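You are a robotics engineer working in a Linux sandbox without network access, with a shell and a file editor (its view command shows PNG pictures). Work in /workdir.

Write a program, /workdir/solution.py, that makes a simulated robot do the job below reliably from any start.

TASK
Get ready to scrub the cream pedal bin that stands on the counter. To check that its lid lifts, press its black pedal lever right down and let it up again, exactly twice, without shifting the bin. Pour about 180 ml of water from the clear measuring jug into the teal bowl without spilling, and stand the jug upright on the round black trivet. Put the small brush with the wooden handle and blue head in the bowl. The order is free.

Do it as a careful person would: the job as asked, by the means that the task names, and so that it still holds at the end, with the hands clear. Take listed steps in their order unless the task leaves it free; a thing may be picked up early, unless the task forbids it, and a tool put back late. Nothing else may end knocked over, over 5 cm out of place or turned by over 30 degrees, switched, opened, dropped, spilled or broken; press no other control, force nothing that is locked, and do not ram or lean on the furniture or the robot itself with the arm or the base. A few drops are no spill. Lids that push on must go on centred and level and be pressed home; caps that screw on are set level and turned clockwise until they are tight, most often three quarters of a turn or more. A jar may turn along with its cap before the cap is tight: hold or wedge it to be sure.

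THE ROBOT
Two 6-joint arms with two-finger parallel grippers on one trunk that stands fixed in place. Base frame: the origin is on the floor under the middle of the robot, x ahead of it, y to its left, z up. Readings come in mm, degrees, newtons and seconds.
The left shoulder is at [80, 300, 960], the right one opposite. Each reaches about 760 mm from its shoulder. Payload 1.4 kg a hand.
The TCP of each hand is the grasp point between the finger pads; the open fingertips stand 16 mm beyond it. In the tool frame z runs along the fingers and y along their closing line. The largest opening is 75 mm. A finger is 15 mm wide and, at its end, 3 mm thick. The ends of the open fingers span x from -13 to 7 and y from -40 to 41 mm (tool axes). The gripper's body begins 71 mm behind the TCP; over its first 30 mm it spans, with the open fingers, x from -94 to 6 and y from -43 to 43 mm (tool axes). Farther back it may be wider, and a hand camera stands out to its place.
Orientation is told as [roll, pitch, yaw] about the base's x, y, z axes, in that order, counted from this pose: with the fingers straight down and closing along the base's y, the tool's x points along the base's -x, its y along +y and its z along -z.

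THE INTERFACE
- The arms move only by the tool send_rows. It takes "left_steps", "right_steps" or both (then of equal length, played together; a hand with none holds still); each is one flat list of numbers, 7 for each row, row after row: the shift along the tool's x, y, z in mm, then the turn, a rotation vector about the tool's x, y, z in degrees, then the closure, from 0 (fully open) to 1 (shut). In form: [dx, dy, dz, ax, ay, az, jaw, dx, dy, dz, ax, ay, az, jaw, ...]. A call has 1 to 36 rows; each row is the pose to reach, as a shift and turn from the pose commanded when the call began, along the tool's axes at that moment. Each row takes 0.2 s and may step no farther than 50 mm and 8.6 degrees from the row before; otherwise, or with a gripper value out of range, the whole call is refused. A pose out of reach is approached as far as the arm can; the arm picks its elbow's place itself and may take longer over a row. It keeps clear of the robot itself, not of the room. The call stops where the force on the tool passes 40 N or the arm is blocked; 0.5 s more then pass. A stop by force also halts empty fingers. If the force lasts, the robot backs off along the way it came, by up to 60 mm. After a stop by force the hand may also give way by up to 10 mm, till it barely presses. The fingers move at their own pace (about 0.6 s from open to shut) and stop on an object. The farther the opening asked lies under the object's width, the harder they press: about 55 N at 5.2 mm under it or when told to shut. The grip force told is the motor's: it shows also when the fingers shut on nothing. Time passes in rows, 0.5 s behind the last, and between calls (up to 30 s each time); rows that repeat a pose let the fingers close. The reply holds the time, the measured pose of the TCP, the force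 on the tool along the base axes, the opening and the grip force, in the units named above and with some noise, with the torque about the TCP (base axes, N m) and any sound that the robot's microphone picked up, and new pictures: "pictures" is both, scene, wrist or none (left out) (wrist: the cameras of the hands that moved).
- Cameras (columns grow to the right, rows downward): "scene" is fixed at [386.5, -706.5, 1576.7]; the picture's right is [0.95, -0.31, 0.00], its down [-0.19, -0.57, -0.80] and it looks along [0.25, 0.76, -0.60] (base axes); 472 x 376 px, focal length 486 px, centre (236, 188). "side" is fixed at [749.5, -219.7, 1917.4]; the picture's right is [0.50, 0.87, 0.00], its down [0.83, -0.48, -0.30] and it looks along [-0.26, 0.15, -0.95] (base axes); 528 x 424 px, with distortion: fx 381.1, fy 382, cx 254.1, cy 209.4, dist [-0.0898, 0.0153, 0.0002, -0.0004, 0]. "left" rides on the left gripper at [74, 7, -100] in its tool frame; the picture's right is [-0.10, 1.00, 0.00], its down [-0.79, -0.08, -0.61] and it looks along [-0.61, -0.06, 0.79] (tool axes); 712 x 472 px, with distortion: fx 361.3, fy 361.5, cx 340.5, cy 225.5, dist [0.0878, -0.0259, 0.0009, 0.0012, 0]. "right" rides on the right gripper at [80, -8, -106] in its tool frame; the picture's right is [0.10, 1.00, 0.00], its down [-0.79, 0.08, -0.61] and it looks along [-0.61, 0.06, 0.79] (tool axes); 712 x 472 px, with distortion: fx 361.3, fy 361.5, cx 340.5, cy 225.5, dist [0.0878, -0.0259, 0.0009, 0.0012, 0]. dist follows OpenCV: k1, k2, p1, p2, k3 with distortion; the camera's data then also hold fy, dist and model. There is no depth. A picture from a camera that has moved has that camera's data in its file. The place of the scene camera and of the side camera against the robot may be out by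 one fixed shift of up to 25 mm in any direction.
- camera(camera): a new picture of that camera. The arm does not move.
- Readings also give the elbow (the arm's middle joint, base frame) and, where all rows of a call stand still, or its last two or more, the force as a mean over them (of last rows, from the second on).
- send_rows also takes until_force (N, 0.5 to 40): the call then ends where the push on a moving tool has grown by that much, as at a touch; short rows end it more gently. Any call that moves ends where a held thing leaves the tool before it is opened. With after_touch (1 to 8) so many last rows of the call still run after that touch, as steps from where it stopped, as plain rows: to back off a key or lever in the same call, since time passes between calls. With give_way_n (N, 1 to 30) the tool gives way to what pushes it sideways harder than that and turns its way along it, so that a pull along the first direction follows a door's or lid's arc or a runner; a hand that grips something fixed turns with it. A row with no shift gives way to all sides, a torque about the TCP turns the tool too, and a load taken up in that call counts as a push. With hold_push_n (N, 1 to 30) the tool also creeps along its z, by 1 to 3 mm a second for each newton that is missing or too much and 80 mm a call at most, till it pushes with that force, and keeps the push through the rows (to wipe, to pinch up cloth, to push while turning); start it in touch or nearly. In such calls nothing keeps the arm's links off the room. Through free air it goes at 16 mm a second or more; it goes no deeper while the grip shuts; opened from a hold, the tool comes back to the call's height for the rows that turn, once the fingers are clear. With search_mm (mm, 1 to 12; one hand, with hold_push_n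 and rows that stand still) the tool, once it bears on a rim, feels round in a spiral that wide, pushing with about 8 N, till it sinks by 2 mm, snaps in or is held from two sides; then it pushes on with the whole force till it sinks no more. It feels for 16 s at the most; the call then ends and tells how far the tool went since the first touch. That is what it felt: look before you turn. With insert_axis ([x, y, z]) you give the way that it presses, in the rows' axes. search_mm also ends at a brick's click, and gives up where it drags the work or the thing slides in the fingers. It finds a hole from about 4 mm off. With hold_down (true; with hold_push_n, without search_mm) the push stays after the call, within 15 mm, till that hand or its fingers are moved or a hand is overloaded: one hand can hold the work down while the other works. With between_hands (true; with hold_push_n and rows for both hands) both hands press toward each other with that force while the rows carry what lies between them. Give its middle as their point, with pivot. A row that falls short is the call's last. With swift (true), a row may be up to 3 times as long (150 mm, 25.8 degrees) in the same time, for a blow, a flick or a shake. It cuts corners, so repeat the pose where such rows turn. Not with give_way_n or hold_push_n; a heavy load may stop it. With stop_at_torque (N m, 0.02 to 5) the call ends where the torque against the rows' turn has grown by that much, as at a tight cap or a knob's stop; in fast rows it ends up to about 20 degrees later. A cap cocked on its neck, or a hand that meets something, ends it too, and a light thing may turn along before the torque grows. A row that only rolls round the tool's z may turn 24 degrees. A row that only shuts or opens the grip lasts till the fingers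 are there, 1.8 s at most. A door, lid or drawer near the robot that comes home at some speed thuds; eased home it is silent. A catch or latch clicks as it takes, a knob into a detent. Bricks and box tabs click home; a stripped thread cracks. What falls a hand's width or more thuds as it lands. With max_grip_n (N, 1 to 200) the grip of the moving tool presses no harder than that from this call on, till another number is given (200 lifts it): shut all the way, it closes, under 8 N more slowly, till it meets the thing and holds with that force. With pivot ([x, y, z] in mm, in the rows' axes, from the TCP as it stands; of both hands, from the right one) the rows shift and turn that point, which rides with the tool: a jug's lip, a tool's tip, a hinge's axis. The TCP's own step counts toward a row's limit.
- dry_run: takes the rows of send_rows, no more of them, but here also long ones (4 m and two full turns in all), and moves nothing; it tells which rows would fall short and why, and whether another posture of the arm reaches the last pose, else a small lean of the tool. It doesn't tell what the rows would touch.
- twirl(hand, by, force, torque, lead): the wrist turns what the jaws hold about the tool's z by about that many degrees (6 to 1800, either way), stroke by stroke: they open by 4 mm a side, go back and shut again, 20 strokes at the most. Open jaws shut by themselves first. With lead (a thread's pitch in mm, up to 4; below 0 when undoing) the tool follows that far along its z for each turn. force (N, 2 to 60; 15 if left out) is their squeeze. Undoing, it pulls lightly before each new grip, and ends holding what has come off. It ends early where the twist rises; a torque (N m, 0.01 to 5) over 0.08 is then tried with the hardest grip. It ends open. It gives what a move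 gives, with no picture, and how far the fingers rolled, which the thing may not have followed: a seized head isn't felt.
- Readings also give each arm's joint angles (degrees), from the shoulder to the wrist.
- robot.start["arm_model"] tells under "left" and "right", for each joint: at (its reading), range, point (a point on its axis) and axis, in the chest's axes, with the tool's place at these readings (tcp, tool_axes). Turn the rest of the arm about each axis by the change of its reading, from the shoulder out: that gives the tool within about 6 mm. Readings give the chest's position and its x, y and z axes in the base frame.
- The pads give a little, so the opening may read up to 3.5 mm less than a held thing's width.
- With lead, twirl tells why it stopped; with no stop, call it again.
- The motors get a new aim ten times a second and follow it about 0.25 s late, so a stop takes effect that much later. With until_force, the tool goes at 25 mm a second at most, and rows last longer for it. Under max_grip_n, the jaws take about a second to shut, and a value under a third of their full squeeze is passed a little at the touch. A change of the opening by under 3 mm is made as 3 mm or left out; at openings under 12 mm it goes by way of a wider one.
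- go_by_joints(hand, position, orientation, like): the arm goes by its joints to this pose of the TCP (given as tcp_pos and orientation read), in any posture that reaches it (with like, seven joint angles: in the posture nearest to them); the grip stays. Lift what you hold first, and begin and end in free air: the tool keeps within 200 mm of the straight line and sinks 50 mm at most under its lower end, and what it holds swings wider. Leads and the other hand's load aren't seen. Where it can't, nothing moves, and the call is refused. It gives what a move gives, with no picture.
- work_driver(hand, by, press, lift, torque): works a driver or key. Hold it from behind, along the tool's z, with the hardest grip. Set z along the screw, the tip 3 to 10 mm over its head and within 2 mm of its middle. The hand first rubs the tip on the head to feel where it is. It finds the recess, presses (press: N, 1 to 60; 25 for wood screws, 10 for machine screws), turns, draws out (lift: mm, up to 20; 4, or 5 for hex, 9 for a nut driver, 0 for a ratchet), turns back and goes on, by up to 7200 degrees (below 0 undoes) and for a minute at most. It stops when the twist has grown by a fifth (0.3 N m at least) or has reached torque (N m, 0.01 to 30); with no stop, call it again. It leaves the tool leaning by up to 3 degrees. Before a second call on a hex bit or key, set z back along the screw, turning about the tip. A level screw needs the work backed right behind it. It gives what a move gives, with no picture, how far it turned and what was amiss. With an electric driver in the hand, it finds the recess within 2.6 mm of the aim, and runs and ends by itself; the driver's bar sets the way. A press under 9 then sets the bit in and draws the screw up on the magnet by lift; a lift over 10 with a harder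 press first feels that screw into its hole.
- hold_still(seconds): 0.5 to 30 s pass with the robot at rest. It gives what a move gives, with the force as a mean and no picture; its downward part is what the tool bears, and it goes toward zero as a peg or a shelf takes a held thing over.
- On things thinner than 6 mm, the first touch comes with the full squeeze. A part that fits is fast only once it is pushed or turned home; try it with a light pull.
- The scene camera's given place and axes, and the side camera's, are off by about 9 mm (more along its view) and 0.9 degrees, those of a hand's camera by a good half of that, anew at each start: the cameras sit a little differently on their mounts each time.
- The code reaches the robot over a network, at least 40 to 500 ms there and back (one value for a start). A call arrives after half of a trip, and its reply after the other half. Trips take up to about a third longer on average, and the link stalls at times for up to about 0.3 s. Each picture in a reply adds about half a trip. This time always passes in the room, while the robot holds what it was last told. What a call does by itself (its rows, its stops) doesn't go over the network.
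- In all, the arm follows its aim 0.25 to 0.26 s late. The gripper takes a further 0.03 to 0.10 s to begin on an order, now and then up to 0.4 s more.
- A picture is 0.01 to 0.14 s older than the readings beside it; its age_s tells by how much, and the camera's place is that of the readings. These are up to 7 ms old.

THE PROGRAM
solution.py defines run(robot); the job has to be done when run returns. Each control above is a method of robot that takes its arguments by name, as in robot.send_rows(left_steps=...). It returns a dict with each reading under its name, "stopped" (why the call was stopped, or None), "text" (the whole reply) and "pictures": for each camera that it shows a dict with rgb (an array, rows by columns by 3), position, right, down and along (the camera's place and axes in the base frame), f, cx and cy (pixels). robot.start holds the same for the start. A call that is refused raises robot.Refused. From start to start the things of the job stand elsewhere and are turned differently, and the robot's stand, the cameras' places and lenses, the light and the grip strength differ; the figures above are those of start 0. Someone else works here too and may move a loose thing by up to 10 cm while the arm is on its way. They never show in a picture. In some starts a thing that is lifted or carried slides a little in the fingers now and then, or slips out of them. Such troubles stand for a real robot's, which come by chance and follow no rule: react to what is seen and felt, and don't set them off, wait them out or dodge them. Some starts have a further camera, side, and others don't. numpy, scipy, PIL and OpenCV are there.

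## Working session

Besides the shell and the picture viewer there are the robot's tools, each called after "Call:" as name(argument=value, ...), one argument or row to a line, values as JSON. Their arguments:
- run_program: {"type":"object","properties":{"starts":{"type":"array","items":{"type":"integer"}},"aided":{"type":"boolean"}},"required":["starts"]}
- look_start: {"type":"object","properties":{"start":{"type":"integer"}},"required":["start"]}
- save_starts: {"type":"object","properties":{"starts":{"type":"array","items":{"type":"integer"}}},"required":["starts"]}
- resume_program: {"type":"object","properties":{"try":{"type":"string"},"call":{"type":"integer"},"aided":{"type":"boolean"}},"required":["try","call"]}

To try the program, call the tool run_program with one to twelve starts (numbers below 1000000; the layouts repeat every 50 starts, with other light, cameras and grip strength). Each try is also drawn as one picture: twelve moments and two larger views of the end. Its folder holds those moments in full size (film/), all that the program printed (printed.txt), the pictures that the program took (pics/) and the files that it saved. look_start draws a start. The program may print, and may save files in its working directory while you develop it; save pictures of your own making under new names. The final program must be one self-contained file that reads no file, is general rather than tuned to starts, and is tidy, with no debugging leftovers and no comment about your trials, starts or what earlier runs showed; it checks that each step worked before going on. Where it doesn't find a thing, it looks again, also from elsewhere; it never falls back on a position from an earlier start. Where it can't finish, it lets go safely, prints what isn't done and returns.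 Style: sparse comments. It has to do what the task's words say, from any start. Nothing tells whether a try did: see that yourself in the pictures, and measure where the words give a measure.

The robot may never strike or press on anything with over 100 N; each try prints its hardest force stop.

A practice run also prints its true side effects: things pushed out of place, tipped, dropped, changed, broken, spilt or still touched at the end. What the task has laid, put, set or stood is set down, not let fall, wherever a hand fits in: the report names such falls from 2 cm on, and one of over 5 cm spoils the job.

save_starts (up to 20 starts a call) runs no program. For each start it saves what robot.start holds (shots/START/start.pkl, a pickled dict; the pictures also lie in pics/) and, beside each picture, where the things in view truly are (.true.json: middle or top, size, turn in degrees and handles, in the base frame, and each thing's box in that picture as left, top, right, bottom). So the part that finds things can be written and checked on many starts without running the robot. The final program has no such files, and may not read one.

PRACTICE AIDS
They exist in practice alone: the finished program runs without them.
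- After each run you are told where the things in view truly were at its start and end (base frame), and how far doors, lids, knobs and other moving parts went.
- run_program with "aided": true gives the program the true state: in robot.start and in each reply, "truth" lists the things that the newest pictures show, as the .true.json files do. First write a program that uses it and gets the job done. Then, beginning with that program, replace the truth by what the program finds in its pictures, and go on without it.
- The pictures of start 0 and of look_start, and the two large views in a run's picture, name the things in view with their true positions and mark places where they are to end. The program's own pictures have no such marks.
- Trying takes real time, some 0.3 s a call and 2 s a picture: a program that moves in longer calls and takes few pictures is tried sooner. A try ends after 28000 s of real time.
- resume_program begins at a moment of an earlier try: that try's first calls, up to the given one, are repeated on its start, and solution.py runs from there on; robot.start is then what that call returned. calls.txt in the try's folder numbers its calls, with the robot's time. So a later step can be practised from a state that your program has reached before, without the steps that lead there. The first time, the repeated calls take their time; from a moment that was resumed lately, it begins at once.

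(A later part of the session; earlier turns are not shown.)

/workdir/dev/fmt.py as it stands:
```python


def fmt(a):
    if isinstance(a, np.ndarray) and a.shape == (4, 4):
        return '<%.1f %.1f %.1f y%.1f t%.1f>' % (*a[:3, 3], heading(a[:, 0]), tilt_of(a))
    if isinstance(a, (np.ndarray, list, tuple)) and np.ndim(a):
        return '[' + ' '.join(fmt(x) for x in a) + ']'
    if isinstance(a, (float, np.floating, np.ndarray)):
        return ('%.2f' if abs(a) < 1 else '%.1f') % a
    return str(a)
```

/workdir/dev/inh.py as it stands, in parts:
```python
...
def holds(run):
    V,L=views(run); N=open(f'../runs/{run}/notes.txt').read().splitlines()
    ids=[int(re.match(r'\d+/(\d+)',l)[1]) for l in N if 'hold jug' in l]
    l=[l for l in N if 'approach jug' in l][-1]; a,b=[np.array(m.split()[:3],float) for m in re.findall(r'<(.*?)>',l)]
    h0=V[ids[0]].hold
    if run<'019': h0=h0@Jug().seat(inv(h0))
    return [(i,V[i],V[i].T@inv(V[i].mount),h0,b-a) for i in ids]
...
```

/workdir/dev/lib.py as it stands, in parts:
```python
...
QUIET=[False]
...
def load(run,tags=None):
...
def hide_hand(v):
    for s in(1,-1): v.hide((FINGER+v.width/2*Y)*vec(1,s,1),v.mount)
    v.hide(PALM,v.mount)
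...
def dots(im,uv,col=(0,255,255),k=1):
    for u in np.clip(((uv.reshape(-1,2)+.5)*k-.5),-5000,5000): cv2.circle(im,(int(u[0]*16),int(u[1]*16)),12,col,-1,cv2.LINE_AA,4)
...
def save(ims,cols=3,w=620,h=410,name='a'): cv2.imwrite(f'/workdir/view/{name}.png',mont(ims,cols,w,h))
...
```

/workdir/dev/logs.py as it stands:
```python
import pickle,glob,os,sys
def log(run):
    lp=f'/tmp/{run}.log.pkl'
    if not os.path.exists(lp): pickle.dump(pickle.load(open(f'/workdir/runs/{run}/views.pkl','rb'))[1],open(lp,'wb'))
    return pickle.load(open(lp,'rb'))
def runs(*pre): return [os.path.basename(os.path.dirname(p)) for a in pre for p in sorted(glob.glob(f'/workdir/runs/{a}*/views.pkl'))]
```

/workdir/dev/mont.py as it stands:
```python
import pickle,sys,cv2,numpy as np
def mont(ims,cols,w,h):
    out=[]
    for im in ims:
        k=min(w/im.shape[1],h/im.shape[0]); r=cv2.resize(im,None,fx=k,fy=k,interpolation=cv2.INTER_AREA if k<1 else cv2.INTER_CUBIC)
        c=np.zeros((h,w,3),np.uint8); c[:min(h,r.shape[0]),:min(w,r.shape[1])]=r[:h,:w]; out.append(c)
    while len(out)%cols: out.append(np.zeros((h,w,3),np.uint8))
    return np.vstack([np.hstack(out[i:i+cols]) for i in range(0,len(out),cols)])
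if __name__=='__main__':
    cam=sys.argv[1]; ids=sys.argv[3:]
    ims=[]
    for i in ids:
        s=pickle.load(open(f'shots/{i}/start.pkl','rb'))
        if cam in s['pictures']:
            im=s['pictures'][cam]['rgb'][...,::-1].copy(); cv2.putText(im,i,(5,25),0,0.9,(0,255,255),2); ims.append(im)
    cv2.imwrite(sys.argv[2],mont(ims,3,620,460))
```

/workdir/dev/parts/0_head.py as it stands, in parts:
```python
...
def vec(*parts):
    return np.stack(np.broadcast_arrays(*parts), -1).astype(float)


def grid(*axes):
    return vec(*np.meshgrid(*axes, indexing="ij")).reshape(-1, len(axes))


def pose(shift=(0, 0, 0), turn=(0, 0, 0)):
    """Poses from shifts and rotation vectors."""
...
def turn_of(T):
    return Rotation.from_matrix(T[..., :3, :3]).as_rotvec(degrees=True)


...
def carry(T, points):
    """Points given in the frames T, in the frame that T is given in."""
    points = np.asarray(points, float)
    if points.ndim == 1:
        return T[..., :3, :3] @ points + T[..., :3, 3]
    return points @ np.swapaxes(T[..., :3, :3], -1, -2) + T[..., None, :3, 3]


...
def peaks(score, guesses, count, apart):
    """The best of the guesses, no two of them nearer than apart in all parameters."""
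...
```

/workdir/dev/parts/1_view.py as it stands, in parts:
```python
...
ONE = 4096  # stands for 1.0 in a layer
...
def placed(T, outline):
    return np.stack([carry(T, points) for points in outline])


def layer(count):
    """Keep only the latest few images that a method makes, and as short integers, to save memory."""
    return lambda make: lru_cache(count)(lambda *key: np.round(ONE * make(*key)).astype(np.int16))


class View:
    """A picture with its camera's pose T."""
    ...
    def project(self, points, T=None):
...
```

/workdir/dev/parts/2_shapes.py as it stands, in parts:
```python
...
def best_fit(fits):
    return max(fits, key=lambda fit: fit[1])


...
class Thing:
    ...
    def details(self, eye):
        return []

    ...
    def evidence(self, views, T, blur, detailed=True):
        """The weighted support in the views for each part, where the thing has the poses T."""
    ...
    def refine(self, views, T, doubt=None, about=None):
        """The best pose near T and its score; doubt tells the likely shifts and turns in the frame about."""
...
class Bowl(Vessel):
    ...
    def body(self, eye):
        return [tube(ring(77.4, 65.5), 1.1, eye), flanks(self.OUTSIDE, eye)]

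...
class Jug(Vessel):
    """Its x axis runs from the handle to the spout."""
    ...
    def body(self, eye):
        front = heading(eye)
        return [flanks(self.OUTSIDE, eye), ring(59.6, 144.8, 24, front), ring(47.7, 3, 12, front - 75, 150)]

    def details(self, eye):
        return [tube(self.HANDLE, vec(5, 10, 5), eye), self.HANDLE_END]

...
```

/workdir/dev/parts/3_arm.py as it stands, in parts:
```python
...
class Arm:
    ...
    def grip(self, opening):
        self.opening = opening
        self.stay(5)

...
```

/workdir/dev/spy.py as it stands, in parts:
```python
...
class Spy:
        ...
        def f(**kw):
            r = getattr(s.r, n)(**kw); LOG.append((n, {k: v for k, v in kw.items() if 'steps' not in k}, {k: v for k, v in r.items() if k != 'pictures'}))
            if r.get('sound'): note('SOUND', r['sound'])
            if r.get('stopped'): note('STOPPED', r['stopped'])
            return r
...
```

View /workdir/view/a.png

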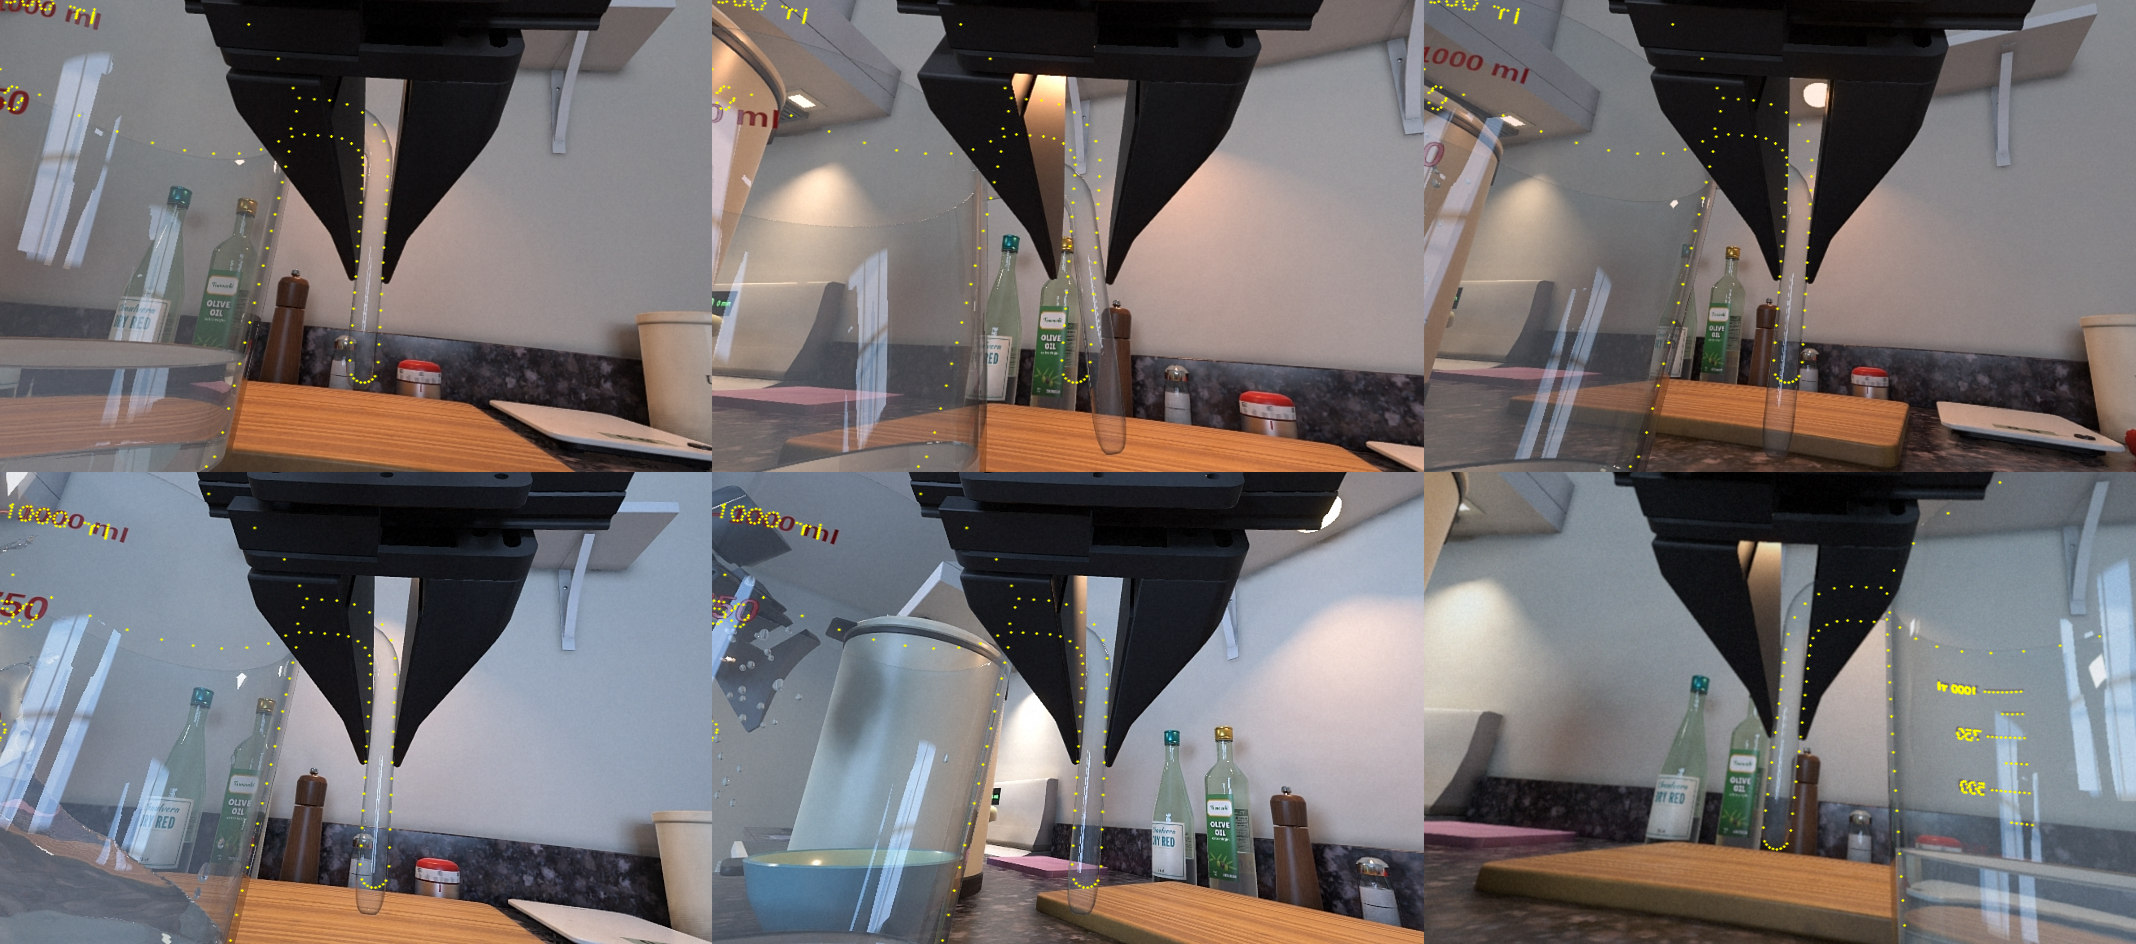

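```bash
cd /workdir/dev && cat > t72.py <<'E'
from logs import *
L=log(sys.argv[1]); h=sys.argv[4]; name=sys.argv[5]
for i in range(int(sys.argv[2]),int(sys.argv[3])):
    n,k,r=L[i]
    if n=='camera': print(i+1,'cam'); continue
    j=[x for x in r.get('truth') or [] if name in x['name'] and 'centre' in x]
    print(i+1,n[:4],k.get('hand','')[:1],r.get('t'),r.get(h+'_tcp_pos'),r.get(h+'_width'),r.get(h+'_gripper_force'),*['%.0f,%.0f,%.0f y%.0f t%.0f'%(*x['centre'],x['yaw'],x['tilt']) for x in j], r.get('stopped') or '', r.get('sound') or '')
E
python t72.py 038_start129 74 152 right jug; sed -n '/STEP putting/,$p' ../runs/038_start129/notes.txt | grep -v "route\|relocate\|look_at" | cut -c1-190 | head -50
```

```text
75 go_b r 172.6 [738.5, -265.8, 1013.3] 9.6 57.2 750,-184,990 y-89 t2  
76 go_b r 173.4 [734.4, -265.9, 1025.9] 9.6 57.5 746,-185,1003 y-89 t2  
77 go_b r 174.2 [729.8, -266.6, 1030.0] 9.6 57.1 741,-185,1007 y-89 t2  
78 go_b r 175.0 [725.7, -266.9, 1040.4] 9.6 57.1 737,-185,1017 y-89 t2  
79 cam
80 cam
81 go_b r 178.1 [723.3, -267.9, 1040.9] 9.6 56.9 734,-186,1017 y-89 t3  
82 go_b r 178.8 [722.5, -268.0, 1044.2] 9.6 56.8 734,-187,1020 y-89 t3  
83 go_b r 179.6 [722.8, -268.7, 1045.3] 9.6 57.2 734,-188,1021 y-90 t3  
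84 go_b r 180.5 [720.6, -262.6, 1047.9] 9.6 56.7 726,-181,1020 y-85 t3  
85 go_b r 181.3 [716.4, -253.9, 1044.3] 9.6 56.9 717,-173,1019 y-82 t2  
86 go_b r 182.1 [713.8, -247.7, 1044.0] 9.6 57.0 711,-167,1018 y-79 t2  
87 go_b r 182.9 [710.7, -241.4, 1043.3] 9.6 57.1 704,-161,1018 y-76 t2  
88 go_b r 183.7 [706.7, -235.3, 1041.2] 9.6 57.3 696,-155,1017 y-73 t1  
89 go_b r 184.6 [705.9, -227.3, 1051.1] 18.1 0.6 691,-156,999 y-67 t13  
90 cam
91 send r 186.9 [700.6, -228.6, 1036.9] 9.6 57.5 684,-151,997 y-68 t7  
92 go_b r 187.7 [702.0, -228.6, 1043.3] 9.6 56.8 686,-151,1003 y-68 t7  
93 go_b r 188.5 [702.2, -226.6, 1044.1] 9.6 57.1 686,-150,1005 y-69 t6  
94 cam
95 go_b r 190.4 [702.1, -226.9, 1044.2] 9.6 56.5 686,-153,1000 y-68 t8  
96 go_b r 191.2 [701.9, -224.2, 1051.2] 9.6 57.2 687,-151,1003 y-68 t9  
97 go_b r 192.0 [701.3, -221.8, 1057.6] 9.6 57.1 687,-150,1005 y-68 t11  
98 go_b r 192.8 [701.4, -220.2, 1063.0] 9.6 56.5 688,-151,1007 y-69 t14  
99 go_b r 193.6 [700.2, -216.2, 1068.9] 9.6 57.0 687,-148,1010 y-68 t16  
100 go_b r 194.4 [699.2, -213.5, 1075.3] 9.6 56.9 687,-148,1013 y-68 t19  
101 go_b r 195.2 [697.2, -209.2, 1083.8] 9.6 56.9 687,-146,1018 y-68 t22  
102 go_b r 196.0 [695.6, -205.2, 1089.2] 9.6 56.8 686,-144,1019 y-68 t24  
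103 go_b r 196.8 [693.2, -199.7, 1095.7] 9.6 56.4 685,-142,1024 y-68 t27  
104 go_b r 197.7 [691.4, -195.1, 1098.8] 9.6 57.1 684,-139,1024 y-68 t30  
105 go_b r 198.5 [690.7, -189.3, 1107.2] 9.6 56.8 685,-136,1029 y-68 t33  
106 go_b r 199.3 [686.6, -183.1, 1108.5] 9.6 56.9 682,-133,1028 y-68 t35  
107 go_b r 200.1 [684.5, -177.0, 1111.3] 9.6 56.9 681,-130,1028 y-68 t39  
108 go_b r 200.9 [681.9, -170.4, 1113.0] 9.6 56.7 679,-127,1028 y-68 t41  
109 go_b r 201.7 [679.2, -163.0, 1116.6] 9.6 57.3 679,-123,1029 y-68 t44  
110 go_b r 202.5 [676.3, -156.7, 1119.5] 9.6 57.1 676,-119,1030 y-67 t47  
111 go_b r 203.4 [674.9, -151.5, 1126.9] 9.6 57.0 678,-117,1036 y-68 t50  
112 go_b r 204.2 [671.8, -145.0, 1129.9] 9.6 56.9 676,-114,1037 y-68 t53  
113 cam
114 go_b r 206.3 [671.3, -145.3, 1131.0] 9.6 56.8 676,-115,1039 y-67 t53  
115 go_b r 207.1 [671.2, -147.1, 1131.7] 9.6 57.4 676,-116,1039 y-68 t53  
116 cam
117 go_b r 208.8 [670.6, -144.9, 1133.9] 9.6 56.8 677,-116,1042 y-68 t54  
118 go_b r 209.6 [669.4, -142.1, 1136.0] 9.6 56.8 676,-115,1043 y-68 t55  
119 go_b r 210.4 [668.2, -138.9, 1137.6] 9.6 57.6 675,-113,1044 y-68 t56  
120 go_b r 211.2 [666.3, -134.9, 1139.4] 9.6 56.4 674,-111,1045 y-68 t58  
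121 go_b r 212.0 [665.7, -132.7, 1138.2] 9.6 57.5 674,-110,1044 y-68 t59  
122 go_b r 212.8 [663.5, -130.1, 1140.3] 9.6 57.2 673,-109,1046 y-68 t60  
123 go_b r 213.6 [662.5, -127.8, 1142.8] 9.6 57.0 673,-108,1048 y-68 t61  
124 go_b r 214.4 [661.8, -125.0, 1145.1] 9.6 57.2 673,-106,1051 y-69 t62  
125 go_b r 215.2 [660.6, -123.3, 1146.7] 9.6 57.4 672,-106,1052 y-68 t63  
126 go_b r 216.0 [659.1, -120.9, 1148.1] 9.6 56.9 671,-106,1054 y-68 t65  
127 go_b r 216.8 [657.5, -118.1, 1148.5] 9.6 56.8 670,-105,1054 y-68 t66  
128 go_b r 217.6 [657.0, -115.8, 1147.0] 9.6 56.9 670,-104,1053 y-67 t67  
129 go_b r 218.4 [656.4, -113.0, 1147.8] 9.6 56.4 670,-103,1053 y-66 t69  
130 go_b r 219.2 [655.2, -110.6, 1148.6] 9.6 57.3 669,-102,1054 y-66 t69  
131 go_b r 220.1 [654.7, -107.3, 1149.0] 9.6 56.6 670,-100,1054 y-66 t71  
132 go_b r 220.8 [653.7, -104.3, 1150.1] 9.6 57.5 669,-99,1055 y-66 t72  
133 go_b r 221.7 [653.2, -102.8, 1151.6] 9.6 57.3 670,-98,1057 y-67 t72  
134 hold  225.7 [652.8, -102.9, 1151.3] 9.2 57.1 669,-98,1057 y-67 t73  
135 send r 228.2 [651.2, -99.3, 1153.9] 9.2 56.9 669,-98,1060 y-66 t75  
136 hold  232.2 [651.2, -99.0, 1153.8] 9.2 57.0 669,-97,1060 y-66 t75  
137 hold  236.3 [651.2, -98.7, 1153.5] 9.2 57.0 669,-97,1060 y-66 t75  
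138 send  241.0 [682.4, -178.2, 1115.9] 9.2 56.8 680,-127,1036 y-70 t38  
139 send r 245.6 [703.6, -227.9, 1043.0] 9.2 56.9 688,-148,1006 y-69 t6  
140 send r 249.7 [595.2, -379.4, 1050.5] 9.2 57.1 580,-298,1016 y-70 t6  
141 cam
142 send r 252.0 [594.4, -379.1, 1049.9] 9.2 57.1 579,-297,1015 y-69 t6  
143 send r 253.0 [596.4, -379.4, 1054.8] 9.2 57.2 581,-298,1020 y-69 t6  
144 send l 255.0 [596.4, -379.5, 1055.1] 9.2 57.2 581,-298,1020 y-69 t6  
145 cam
146 send l 257.9 [596.6, -379.6, 1055.4] 9.2 57.7 582,-298,1020 y-69 t6  
147 cam
148 cam
149 send r 264.1 [594.8, -381.5, 1049.8] 9.2 56.6 583,-299,1015 y-70 t1  
150 send r 265.0 [594.3, -381.1, 1051.2] 9.2 57.2 582,-299,1016 y-70 t1  
151 send r 268.8 [593.9, -379.8, 1038.2] 9.2 57.1 581,-298,1006 y-69 t0  
152 send r 270.6 [594.0, -379.6, 1036.8] 17.4 0.0 581,-298,1005 y-69 t0  
162/33 STEP putting the brush in the bowl 
166/35 find bowl <622.0 28.8 915.0 y-0.0 t0.0> 0.32 [0.37 0.34 0.26 0.32] TRUE<630 30 949 y-90 t0>
170/37 find brush <615.7 -47.1 914.8 y0.0 t0.0> 0.43 [0.31 0.34 0.54 0.52] TRUE<624 -48 916 y0 t0>
170/37 take_brush left 46.8 -135.0 55.0 True 
175/38 confirm brush <614.9 -48.2 914.5 y-0.0 t0.0> 0.40 1.4 [0.21 0.36 0.52 0.50] TRUE<624 -48 916 y0 t0>
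175/38 approach brush <615.5 -47.7 914.7 y0.1 t0.0> TRUE<624 -48 916 y0 t0>
180/39 confirm brush <617.1 -48.5 913.9 y-0.0 t0.0> 0.36 1.9 [0.21 0.36 0.43 0.43] TRUE<624 -48 916 y0 t0>
180/39 approach brush <616.5 -48.4 913.9 y-0.0 t0.0> TRUE<624 -48 916 y0 t0>
184/39 gripped brush 16.3 <-143.3 -2.2 15.4 y-180.0 t124.5> TRUE<624 -46 916 y2 t0>
185/39 STOPPED stopped in row 9 (left hand): the held thing left the tool; the commanded pose is now the measured one 
186/39 TROUBLE stopped in row 9 (left hand): the held thing left the tool; the commanded pose is now the measured one 
189/39 STEP putting the brush in the bowl 
193/41 find bowl <622.3 29.7 915.3 y0.0 t0.0> 0.34 [0.39 0.40 0.27 0.31] TRUE<630 30 949 y-90 t0>
197/43 find brush <610.1 -67.3 915.1 y-8.4 t0.0> 0.39 [0.22 0.33 0.52 0.47] TRUE<619 -67 916 y-8 t0>
197/43 take_brush left 47.1 -135.0 55.0 True 
201/44 confirm brush <609.5 -68.1 914.7 y-8.5 t0.0> 0.39 1.2 [0.21 0.36 0.52 0.49] TRUE<619 -67 916 y-8 t0>
201/44 approach brush <609.5 -68.0 914.7 y-8.4 t0.0> TRUE<619 -67 916 y-8 t0>
204/45 confirm brush <611.2 -68.3 914.1 y-8.4 t0.0> 0.34 1.8 [0.20 0.35 0.40 0.39] TRUE<619 -67 916 y-8 t0>
204/45 approach brush <611.0 -68.4 914.1 y-8.4 t0.0> TRUE<619 -67 916 y-8 t0>
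209/45 gripped brush 15.9 <-141.5 -0.1 15.0 y-179.7 t124.2> TRUE<619 -67 916 y-8 t0>
210/45 lift 14.0 
211/46 hold brush <610.1 -79.1 985.1 y-13.4 t2.2> 0.32 0.31 [4.3 0.91 0.10] [0.72 0.07 1.7] TRUE<612 -84 984 y-15 t2>
211/46 lay -30 49.4 
213/46 STOPPED stopped in row 13 (left hand): the held thing left the tool; the commanded pose is now the measured one 
214/46 TROUBLE stopped in row 13 (left hand): the held thing left the tool; the commanded pose is now the measured one 
217/46 STEP putting the brush in the bowl 
221/48 find bowl <622.1 29.5 915.6 y-0.0 t0.0> 0.30 [0.35 0.31 0.22 0.31] TRUE<630 30 949 y-90 t0>
225/50 leaning brush <626.2 22.5 934.2 y-76.9 t11.3> 0.18 0.12 TRUE<632 15 938 y-27 t29>
225/50 find brush <626.2 22.5 934.2 y-76.9 t11.3> 0.18 [0.10 0.20 0.25 0.17] TRUE<632 15 938 y-27 t29>
229/52 leaning brush <548.9 49.9 901.0 y-173.3 t1.0> 0.12 0.11 TRUE<632 15 938 y-27 t29>
229/52 find brush <541.7 17.3 915.2 y-159.7 t0.0> 0.11 [0.16 0.03 0.05 0.21] TRUE<632 15 938 y-27 t29>
233/54 leaning brush <655.2 -6.0 921.3 y79.5 t7.7> 0.15 0.10 TRUE<632 15 938 y-27 t29>
233/54 find brush <517.5 116.5 915.1 y-27.1 t0.0> 0.10 [0.15 0.04 0.11 0.12] TRUE<632 15 938 y-27 t29>
237/56 leaning brush <561.9 44.5 900.5 y169.6 t1.4> 0.13 0.12 TRUE<632 15 938 y-27 t29>
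237/56 find brush <540.8 42.0 915.3 y-179.1 t0.0> 0.12 [0.17 0.01 0.06 0.24] TRUE<632 15 938 y-27 t29>
241/58 leaning brush <668.3 40.2 916.1 y-99.4 t4.5> 0.14 0.12 TRUE<632 15 938 y-27 t29>
241/58 find brush <521.3 116.9 914.9 y-93.0 t0.0> 0.12 [0.16 0.05 0.07 0.19] TRUE<632 15 938 y-27 t29>
241/58 TROUBLE the brush is not to be seen 
243/58 STEP putting the brush in the bowl 
247/60 find bowl <622.3 29.4 915.4 y0.0 t0.0> 0.29 [0.35 0.27 0.23 0.32] TRUE<630 30 949 y-90 t0>
251/62 leaning brush <620.0 25.0 939.2 y-81.6 t4.7> 0.15 0.13 TRUE<632 15 938 y-27 t29>
251/62 find brush <541.4 31.0 915.0 y-167.8 t0.0> 0.13 [0.17 0.01 0.03 0.30] TRUE<632 15 938 y-27 t29>
255/64 leaning brush <633.2 1.1 931.2 y83.6 t6.9> 0.13 0.12 TRUE<632 15 938 y-27 t29>
255/64 find brush <542.7 12.2 915.1 y-161.5 t0.0> 0.12 [0.16 0.02 0.04 0.26] TRUE<632 15 938 y-27 t29>
259/66 leaning brush <641.8 -2.7 933.6 y86.3 t9.9> 0.15 0.11 TRUE<632 12 939 y-29 t28>
259/66 find brush <544.9 55.3 915.0 y159.4 t0.0> 0.11 [0.16 0.02 0.01 0.26] TRUE<632 12 939 y-29 t28>
263/68 leaning brush <653.0 13.5 933.5 y139.0 t0.9> 0.13 0.12 TRUE<632 12 939 y-29 t28>
263/68 find brush <542.2 43.8 914.9 y161.2 t0.0> 0.12 [0.15 0.01 0.07 0.25] TRUE<632 12 939 y-29 t28>
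267/70 leaning brush <693.4 17.4 901.3 y-68.4 t10.7> 0.15 0.12 TRUE<632 12 939 y-29 t28>
267/70 find brush <543.0 53.6 915.7 y165.8 t0.0> 0.12 [0.17 0.01 0.10 0.21] TRUE<632 12 939 y-29 t28>
```

```bash
cd /workdir/dev && cat > t73.py <<'E'
from lib import *
QUIET[0]=True
j=Jug(); ims=[]
H=pickle.load(open('/tmp/holds.pkl','rb'))
def mk(d):
    v=View.__new__(View); v.__dict__.update(d); return v
def shrunk(v,k):
    w=View.__new__(View); w.__dict__.update(v.__dict__)
    w.rgb=cv2.resize(v.rgb,None,fx=1/k,fy=1/k,interpolation=cv2.INTER_AREA); w.free=cv2.resize(v.free,None,fx=1/k,fy=1/k,interpolation=cv2.INTER_AREA); w.focal=v.focal/k; w.centre=(v.centre+.5)/k-.5
    return w
if __name__=='__main__':
  for a in sys.argv[1:]:
    r,i=a.split(':')
    run,i,d,h0,x=[h for h in H if h[0]==r[:3]+'_start'+r[3:] and h[1]==int(i)][0]
    v=mk(d); A=v.T@inv(v.mount); grip=pose(inv(h0)[:3,3])
    slid=lambda x: A@h0@grip@pose(x[...,:3],x[...,3:])@inv(grip)
    G=grid(0,np.arange(-9,4.5,1),np.arange(-30,1,.8),np.arange(-9,9.5,1),0,0)
    P=peaks(lambda x:j.evidence([v],slid(x),2.5).mean(1),G,25,2.5)
    fits=[j.refine([v],slid(p),vec(.5,.3,.5,.8,.5,.3),A) for p in P]
    fits.sort(key=lambda f:-f[1])
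    fits=[j.refine([v],f[0],vec(.3,.3,.3,.5,.3,.3),A) for f in fits[:4]]
    T,s=best_fit(fits); D=inv(A@h0@grip)@T@grip
    print(a,fmt(s),fmt(j.evidence([v],T,.7)),fmt(D[:3,3]),fmt(turn_of(D)),fmt(x))
    eye=carry(inv(T),v.eye)
    im=np.ascontiguousarray(v.rgb[...,::-1]); 
    P=np.concatenate([placed(T,o)[0] for o in j.body(eye)+j.details(eye)]+[carry(T,j.prints[0])])
    dots(im,v.project(P)); dots(im,v.project(carry(T,j.prints[1])),(255,0,0)); ims.append(np.ascontiguousarray(im[::-1,::-1][:,:440]))
  save(ims,4,440,472)
E
time python t73.py 038129:20 038129:24 038129:26 038127:20 038127:26 038113:20 038113:22 038113:26
```

```text
038129:20 0.26 [0.34 0.21 0.35 0.21 -0.01 0.92 -0.16] [0.20 0.38 -0.62] [0.68 -0.29 -1.6] [0.20 -0.22 -3.2 1.4 -0.33 -1.7]
038129:24 0.24 [0.20 0.08 0.00 0.34 0.04 1.1 -0.02] [0.11 -2.0 -17.8] [5.0 -0.26 1.2] [0.69 -1.5 -24.2 5.2 0.53 1.1]
038129:26 0.30 [0.33 0.23 0.00 0.36 0.19 0.86 0.10] [1.0 -1.4 -18.0] [6.9 -0.20 0.90] [0.18 -1.1 -21.0 5.7 0.32 0.39]
038127:20 0.31 [0.45 0.20 0.00 0.37 -0.01 1.2 -0.05] [-0.50 -0.50 -3.0] [6.2 0.22 1.8] [0.13 0.54 -7.0 -5.4 -0.24 1.3]
038127:26 0.24 [0.28 0.26 0.32 0.37 0.03 0.31 0.09] [0.73 0.91 3.8] [-5.9 0.37 -2.1] [-1.2 -0.41 -7.2 6.4 -0.08 -0.16]
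038113:20 0.23 [0.39 0.14 0.00 0.34 0.26 0.36 0.14] [0.68 -10.7 -4.8] [-4.1 -0.33 2.4] [0.09 -0.30 -0.86 1.5 -0.54 -2.4]
038113:22 0.22 [0.53 0.08 0.00 0.23 0.10 0.56 0.03] [0.29 -5.9 -13.0] [-1.2 -1.5 -0.14] [-0.85 -0.07 -5.5 -4.0 -0.69 0.85]
038113:26 0.30 [0.31 0.10 0.00 0.41 0.00 1.1 0.22] [0.66 -7.5 -22.7] [9.0 -0.17 -3.0] [0.99 -7.2 -13.8 2.2 7.7 -4.6]
real	0m27.457s
user	0m27.134s
sys	0m0.456s
```

View /workdir/view/a.png

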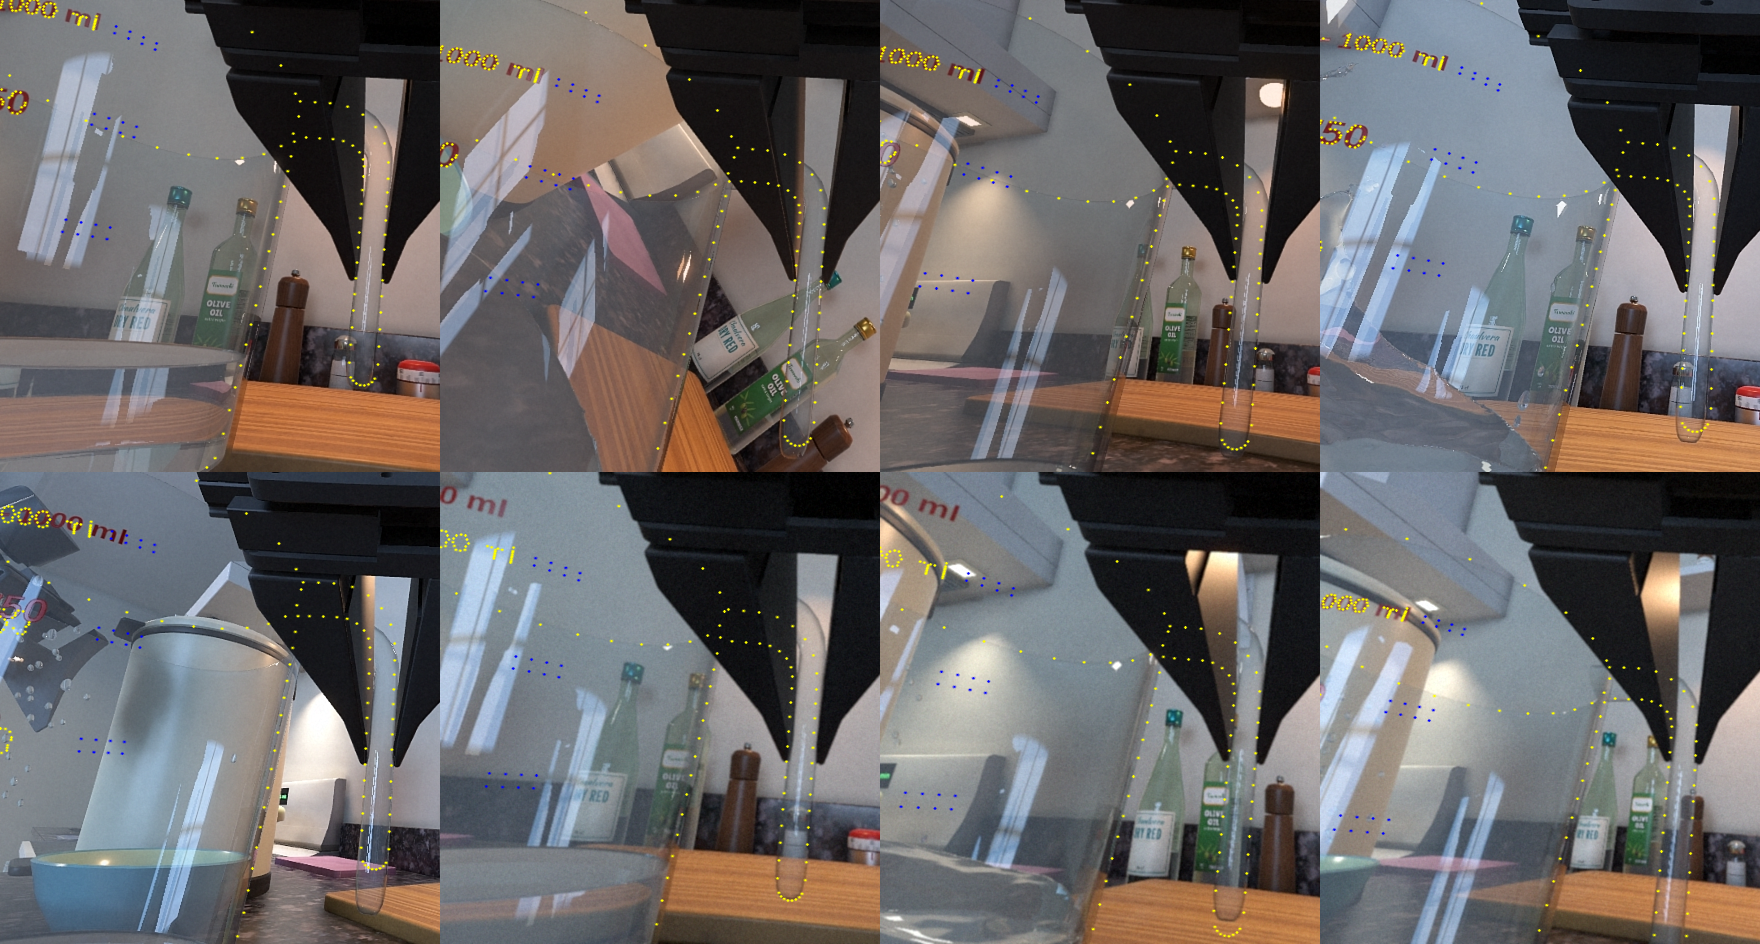

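```bash
cd /workdir/dev && cat > t74.py <<'E'
from t73 import *
import lib
FLOOR=float(sys.argv[1]); SIG=float(sys.argv[2])
@layer(10)
def redness(self):
    light = np.log(cv2.GaussianBlur(self.rgb + np.float32(10), (0, 0), 0.5))
    red = light[..., 0] - light[..., 1]
    red = cv2.morphologyEx(red, cv2.MORPH_TOPHAT, np.ones((int(SIG),int(SIG))))
    return red**2/(red**2+FLOOR**2)
View.redness=redness
for a in sys.argv[3:]:
    r,i=a.split(':')
    run,i,d,h0,x=[h for h in H if h[0]==r[:3]+'_start'+r[3:] and h[1]==int(i)][0]
    v=mk(d); im=cv2.cvtColor((v.redness()/ONE*255).astype(np.uint8),cv2.COLOR_GRAY2BGR)*v.free[...,None]
    ims.append(np.ascontiguousarray(im[::-1,::-1]))
save(ims,4,480,318)
E
time python t74.py 0.25 11 038129:20 038129:24 038129:26 038127:20 038127:26 038113:20 038113:22 038113:26 038205:20 038205:24 038205:26 034155:24
```

```text
real	0m0.733s
user	0m0.654s
sys	0m0.283s
```

View /workdir/view/a.png

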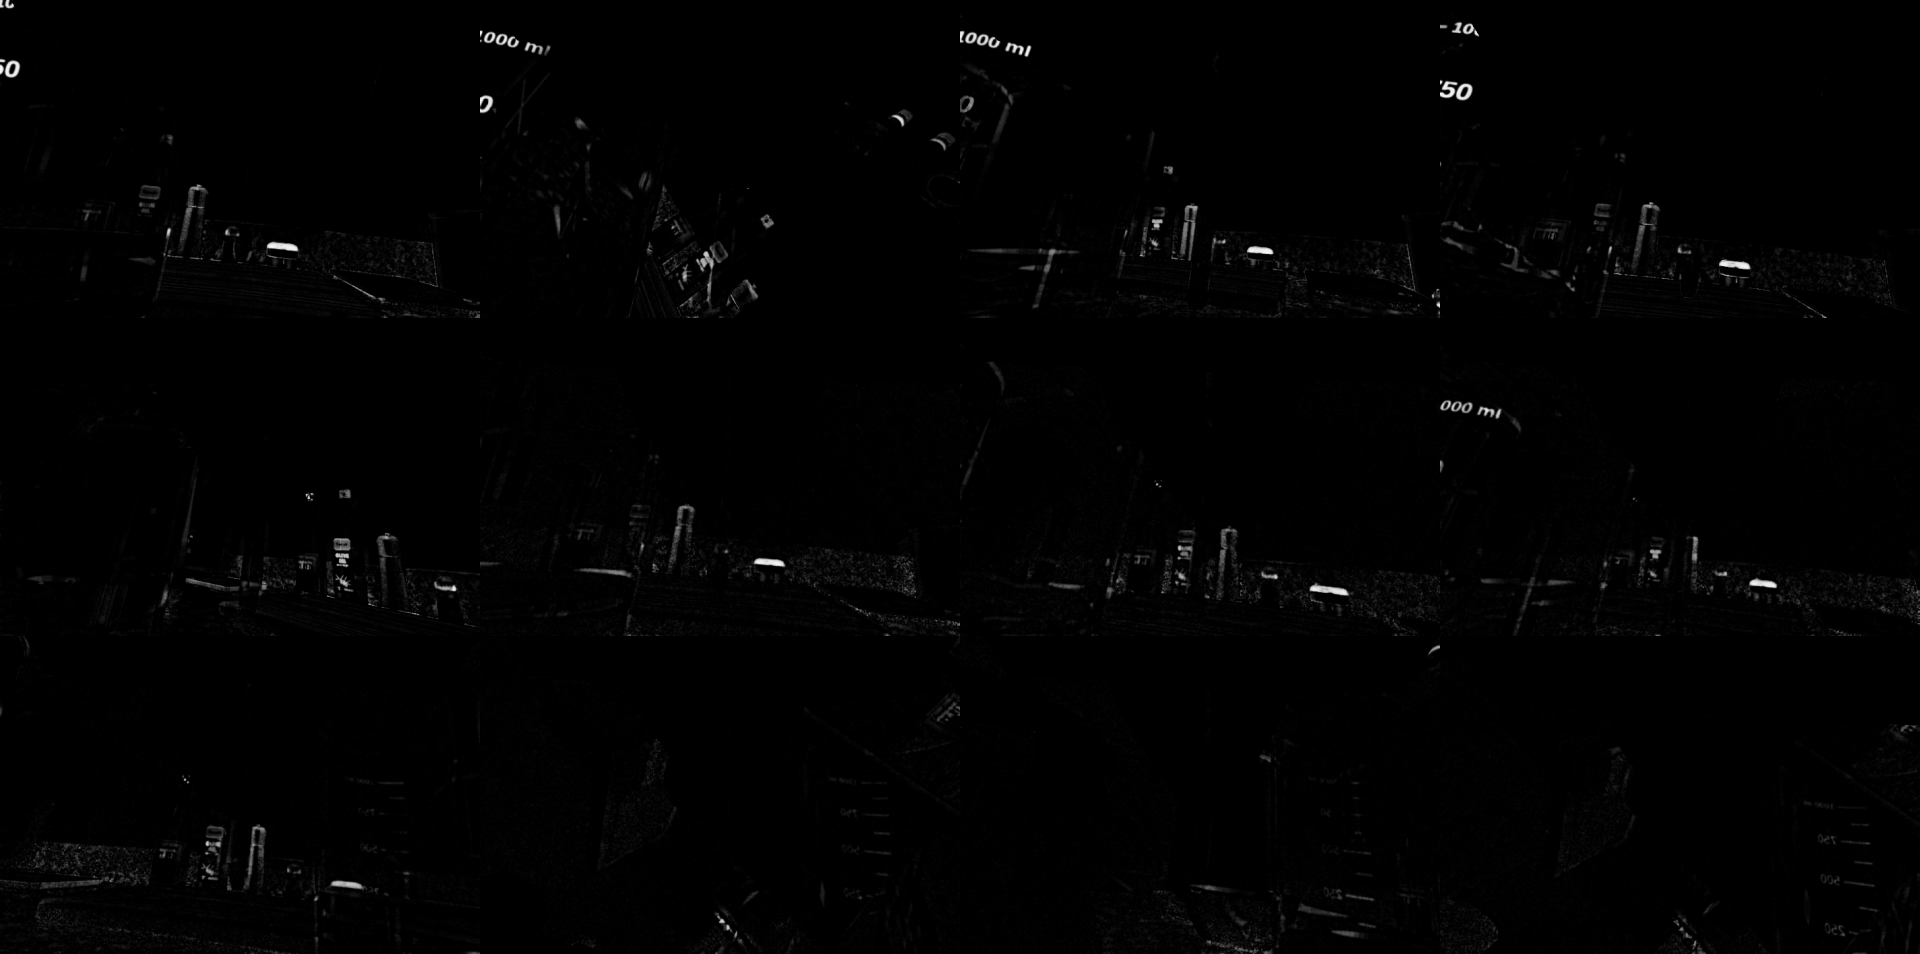

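```bash
cd /workdir/dev && cat > t75.py <<'E'
from t73 import *
import t73,lib
def mk2(d):
    v=mk(d); v.free=np.ones_like(v.free); hide_hand(v); return v
if __name__=='__main__':
  out={}
  for run,i,d,h0,x in H[int(sys.argv[1])::2]:
    v=mk2(d); A=v.T@inv(v.mount); grip=pose(inv(h0)[:3,3])
    slid=lambda x: A@h0@grip@pose(x[...,:3],x[...,3:])@inv(grip)
    s=np.sign(inv(h0)[1,3])
    G=grid(0,s*np.arange(-9,4.5,1.1),np.arange(-30,1,1),np.arange(-9,9.5,1.2),0,0)
    P=peaks(lambda x:j.evidence([v],slid(x),2.5).mean(1),G,16,2.5)
    fits=[j.refine([v],slid(p),vec(.5,.3,.5,.8,.5,.3),A) for p in [0*P[0]]+P]
    fits.sort(key=lambda f:-f[1])
    fits=[j.refine([v],f[0],vec(.3,.3,.3,.5,.3,.3),A) for f in fits[:4]]
    T,sc=best_fit(fits); D=inv(A@h0@grip)@T@grip
    out[run,i]=(sc,np.r_[D[:3,3],turn_of(D)],j.evidence([v],T,.7))
  pickle.dump(out,open(f'/tmp/pseudo{sys.argv[1]}.pkl','wb'))
E
(OMP_NUM_THREADS=1 timeout 570 python t75.py 0 & OMP_NUM_THREADS=1 timeout 570 python t75.py 1; wait); cat > t76.py <<'E'
import pickle,numpy as np
P={**pickle.load(open('/tmp/pseudo0.pkl','rb')),**pickle.load(open('/tmp/pseudo1.pkl','rb'))}
if __name__=='__main__':
  last=None
  for (run,i),(s,x,e) in sorted(P.items()):
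    if run!=last: print('\n'+run.replace('start',''),end=' '); last=run
    print('%d[%.0f,%.0f/%.0f|%d,%d]'%(i,x[1],x[2],x[3],s*100,e[5]*10),end=' ')
E
python t76.py
```

```text
020_102 20[-1,-0/0|29,10] 22[-0,1/0|32,12] 24[-0,-0/0|32,11] 28[-0,0/-0|32,12] 31[0,-0/-0|33,12] 
020_26 26[-1,1/-0|31,11] 30[2,2/-1|33,10] 32[-2,1/-1|30,11] 36[1,-5/-4|32,11] 39[-0,-6/-4|32,10] 
020_29 20[1,-1/0|30,9] 22[1,2/1|33,12] 24[-1,-0/1|30,9] 28[-0,-4/-1|38,12] 31[-0,-5/-1|40,13] 
020_55 28[-0,-1/3|39,13] 30[8,-8/6|36,13] 32[1,-8/5|39,14] 36[3,-22/-2|34,11] 39[5,-24/-1|36,12] 
028_17 20[-0,-3/-10|22,0] 22[0,-3/-10|23,3] 24[-8,-4/-10|29,6] 28[2,-1/2|22,0] 31[2,-1/2|21,0] 
028_26 20[0,-1/0|26,7] 22[5,-5/-12|31,7] 24[-2,-1/0|26,7] 28[-1,-1/-0|31,10] 31[-1,-1/0|30,8] 
028_58 20[10,-4/5|38,12] 22[-3,-1/1|30,11] 24[1,-3/2|35,13] 28[-1,-2/2|37,12] 31[10,-4/5|38,11] 
028_77 20[-2,-0/0|27,10] 22[-2,-1/0|26,8] 24[-2,-0/1|30,9] 28[-1,-1/0|30,10] 31[-1,-1/0|29,9] 
029_54 20[1,0/1|34,12] 22[-1,1/-1|32,11] 24[-1,-0/1|32,11] 28[2,-1/-2|37,12] 31[0,1/-1|36,13] 
029_59 20[1,2/0|34,9] 22[-1,1/0|32,11] 24[-0,2/0|32,11] 28[-2,1/-1|34,12] 31[-1,1/-1|34,12] 
030_50 20[-1,1/1|34,12] 22[-0,1/1|34,12] 24[-0,1/1|30,12] 28[-1,1/1|38,12] 31[-2,1/1|38,12] 
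030_51 20[0,1/1|26,10] 22[0,-2/-2|26,11] 24[-2,-6/-2|25,10] 28[-4,-18/3|30,13] 31[-4,-18/3|30,12] 
030_53 20[0,-1/1|28,9] 22[1,2/1|34,11] 24[-1,-1/1|26,9] 28[1,-8/-1|34,12] 31[0,-8/-0|32,11] 
030_56 20[1,-2/1|28,6] 22[-0,-1/1|27,6] 24[-1,-23/-11|23,5] 28[-3,-10/-7|27,3] 31[1,-1/1|28,6] 
030_57 20[-1,1/0|32,12] 22[-1,-0/0|28,11] 24[-2,0/1|34,12] 28[-0,-8/-2|31,13] 31[-1,-8/-2|31,13] 
030_60 20[-0,1/1|33,12] 22[-2,-1/1|34,10] 24[-0,-0/1|36,12] 28[1,1/0|36,13] 31[1,1/3|36,12] 
031_61 20[-4,-1/-1|23,2] 22[-7,-11/-10|25,6] 24[-6,-5/-6|22,3] 28[-3,-4/-7|25,3] 31[-3,-3/-4|26,3] 
031_62 20[-0,-1/0|26,6] 22[-3,-7/-11|25,6] 24[-1,-2/-0|28,9] 28[1,-6/0|28,10] 31[5,-7/-4|28,7] 
031_63 20[-0,1/1|36,12] 22[1,2/1|36,13] 24[-0,1/1|34,12] 28[-0,1/1|37,13] 31[-0,1/1|37,13] 
031_64 20[3,-1/1|29,8] 22[1,-1/-0|29,11] 24[1,-1/1|29,9] 28[0,1/-0|26,10] 31[1,2/1|29,10] 
031_65 20[1,-2/1|25,5] 22[5,-2/-2|24,6] 24[-6,-6/-6|23,4] 28[0,-2/0|27,5] 31[-0,-2/0|27,5] 
031_66 20[-1,0/1|28,12] 22[0,-0/1|27,11] 24[0,-0/1|30,12] 28[2,-2/-0|33,12] 31[1,0/-1|35,13] 
031_68 30[-0,1/0|33,12] 32[0,1/1|32,12] 34[-0,-1/-1|37,12] 38[-1,-7/-2|33,13] 41[-0,-7/-2|32,13] 
031_69 20[3,-2/1|27,7] 22[2,-1/0|26,7] 24[2,-1/1|26,7] 28[0,-4/-3|29,8] 31[-0,-5/-3|29,8] 
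032_105 20[7,-3/4|38,13] 
032_108 24[7,-3/5|39,12] 26[-2,-8/3|35,13] 28[8,-11/7|39,14] 32[-2,-8/3|38,12] 35[-2,-6/2|40,13] 59[3,-9/4|37,12] 60[7,-8/5|34,13] 63[3,-7/4|36,12] 
032_118 20[-1,1/0|26,10] 22[-1,-1/0|27,8] 24[-2,1/1|31,9] 28[-1,0/-1|30,11] 31[-1,0/-1|30,11] 
032_124 20[-2,-1/1|25,6] 22[6,-0/-11|30,8] 24[-4,-12/-7|22,4] 28[3,-6/2|30,8] 31[-2,-8/1|26,8] 
032_70 20[2,0/0|28,11] 22[1,0/0|31,11] 24[1,1/0|32,12] 28[1,1/0|35,12] 31[2,0/-0|34,12] 
032_71 20[-0,0/1|29,12] 22[1,1/1|31,13] 24[0,-1/0|28,11] 28[1,1/0|31,11] 31[1,1/0|33,12] 
032_72 20[-0,1/0|34,11] 22[-1,0/0|34,11] 24[-0,-0/0|32,11] 28[-0,2/-0|34,12] 31[2,1/0|34,13] 
032_73 20[1,1/0|32,12] 22[1,-1/1|32,12] 24[0,-3/7|32,11] 28[0,-9/6|32,11] 31[5,-10/10|33,11] 
033_105 8[5,-3/3|31,10] 10[9,-4/5|34,12] 12[1,-7/1|39,14] 16[10,-17/-3|37,11] 19[1,-14/-5|41,12] 
034_155 20[2,-2/3|36,13] 22[9,-5/6|35,12] 24[1,-10/5|38,14] 28[-0,-5/2|38,12] 31[0,-7/3|37,13] 
034_158 20[0,-2/3|37,12] 22[6,-4/5|30,11] 24[-3,1/1|35,14] 29[3,-4/3|31,12] 31[-1,-0/2|36,14] 35[8,-4/5|36,11] 38[8,-4/5|36,11] 
034_67 20[1,0/0|34,12] 22[1,1/1|34,13] 24[-0,-6/-1|28,12] 28[0,-11/0|32,10] 31[0,-11/0|30,10] 
034_74 20[1,-1/0|30,12] 22[0,0/0|27,10] 24[1,-8/-2|30,11] 28[-0,-10/-2|32,12] 31[0,-11/-3|31,13] 
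034_75 20[0,1/0|31,12] 22[-2,-0/0|30,12] 24[-1,0/0|35,12] 28[-1,1/1|36,13] 31[-0,1/0|36,13] 
034_76 20[-1,-0/0|32,9] 22[-0,0/0|33,12] 24[-2,1/0|31,10] 28[-3,-0/0|35,11] 31[-3,-1/0|35,10] 
034_78 20[2,-2/1|25,6] 22[1,-1/1|26,6] 24[1,0/1|25,7] 28[-3,-2/-5|25,7] 31[-4,-13/-9|28,6] 
034_79 20[-0,-2/-0|24,4] 22[-2,-2/-9|23,5] 24[-2,0/1|24,7] 28[-2,-1/1|28,6] 31[-2,-2/1|28,6] 
038_113 20[-10,-5/-4|22,3] 22[-6,-13/-1|21,5] 24[0,-19/-0|23,6] 26[-8,-23/9|30,11] 29[-8,-23/9|29,10] 30[-9,4/-8|26,5] 33[-7,-25/8|27,10] 34[-8,-25/9|22,9] 37[-4,-28/5|23,4] 38[-10,3/-9|22,2] 41[-4,-29/4|24,5] 42[-8,-26/9|26,9] 45[-6,2/-7|26,2] 46[-8,-26/7|26,9] 49[-6,2/-7|27,3] 63[-6,-29/9|23,8] 64[-5,-31/10|26,8] 65[-5,-29/10|24,9] 66[-5,-30/10|24,9] 67[-6,-30/10|25,8] 68[-5,-31/10|26,8] 
038_117 20[1,2/1|34,10] 22[1,1/2|30,13] 24[-1,1/1|27,12] 26[1,2/0|32,11] 29[1,2/1|32,9] 
038_126 20[-1,2/0|35,12] 22[-1,2/1|35,12] 24[-1,1/1|34,13] 26[-1,0/0|40,13] 29[-2,1/0|37,12] 
038_127 20[-1,-3/6|30,12] 22[-1,-4/6|30,11] 24[0,-6/6|30,9] 26[0,-5/6|31,11] 29[-0,-5/6|29,10] 
038_129 20[0,-1/1|26,9] 22[-5,-27/-9|21,5] 24[-3,-16/5|24,10] 26[-1,-18/7|29,8] 29[-1,-20/6|32,9] 
038_153 20[1,1/1|32,11] 22[-0,0/1|31,11] 24[-0,1/1|29,11] 26[0,0/1|32,11] 29[0,0/1|31,11] 
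038_205 20[-2,0/2|35,12] 22[9,-1/6|34,9] 24[-0,-3/4|40,14] 26[0,-3/4|35,11] 29[2,-2/4|35,10] 
038_224 20[-1,1/-1|32,10] 22[-1,-1/-1|29,9] 24[-1,0/-1|33,10] 26[0,-2/-1|36,11] 29[0,-1/-1|35,11] 
```

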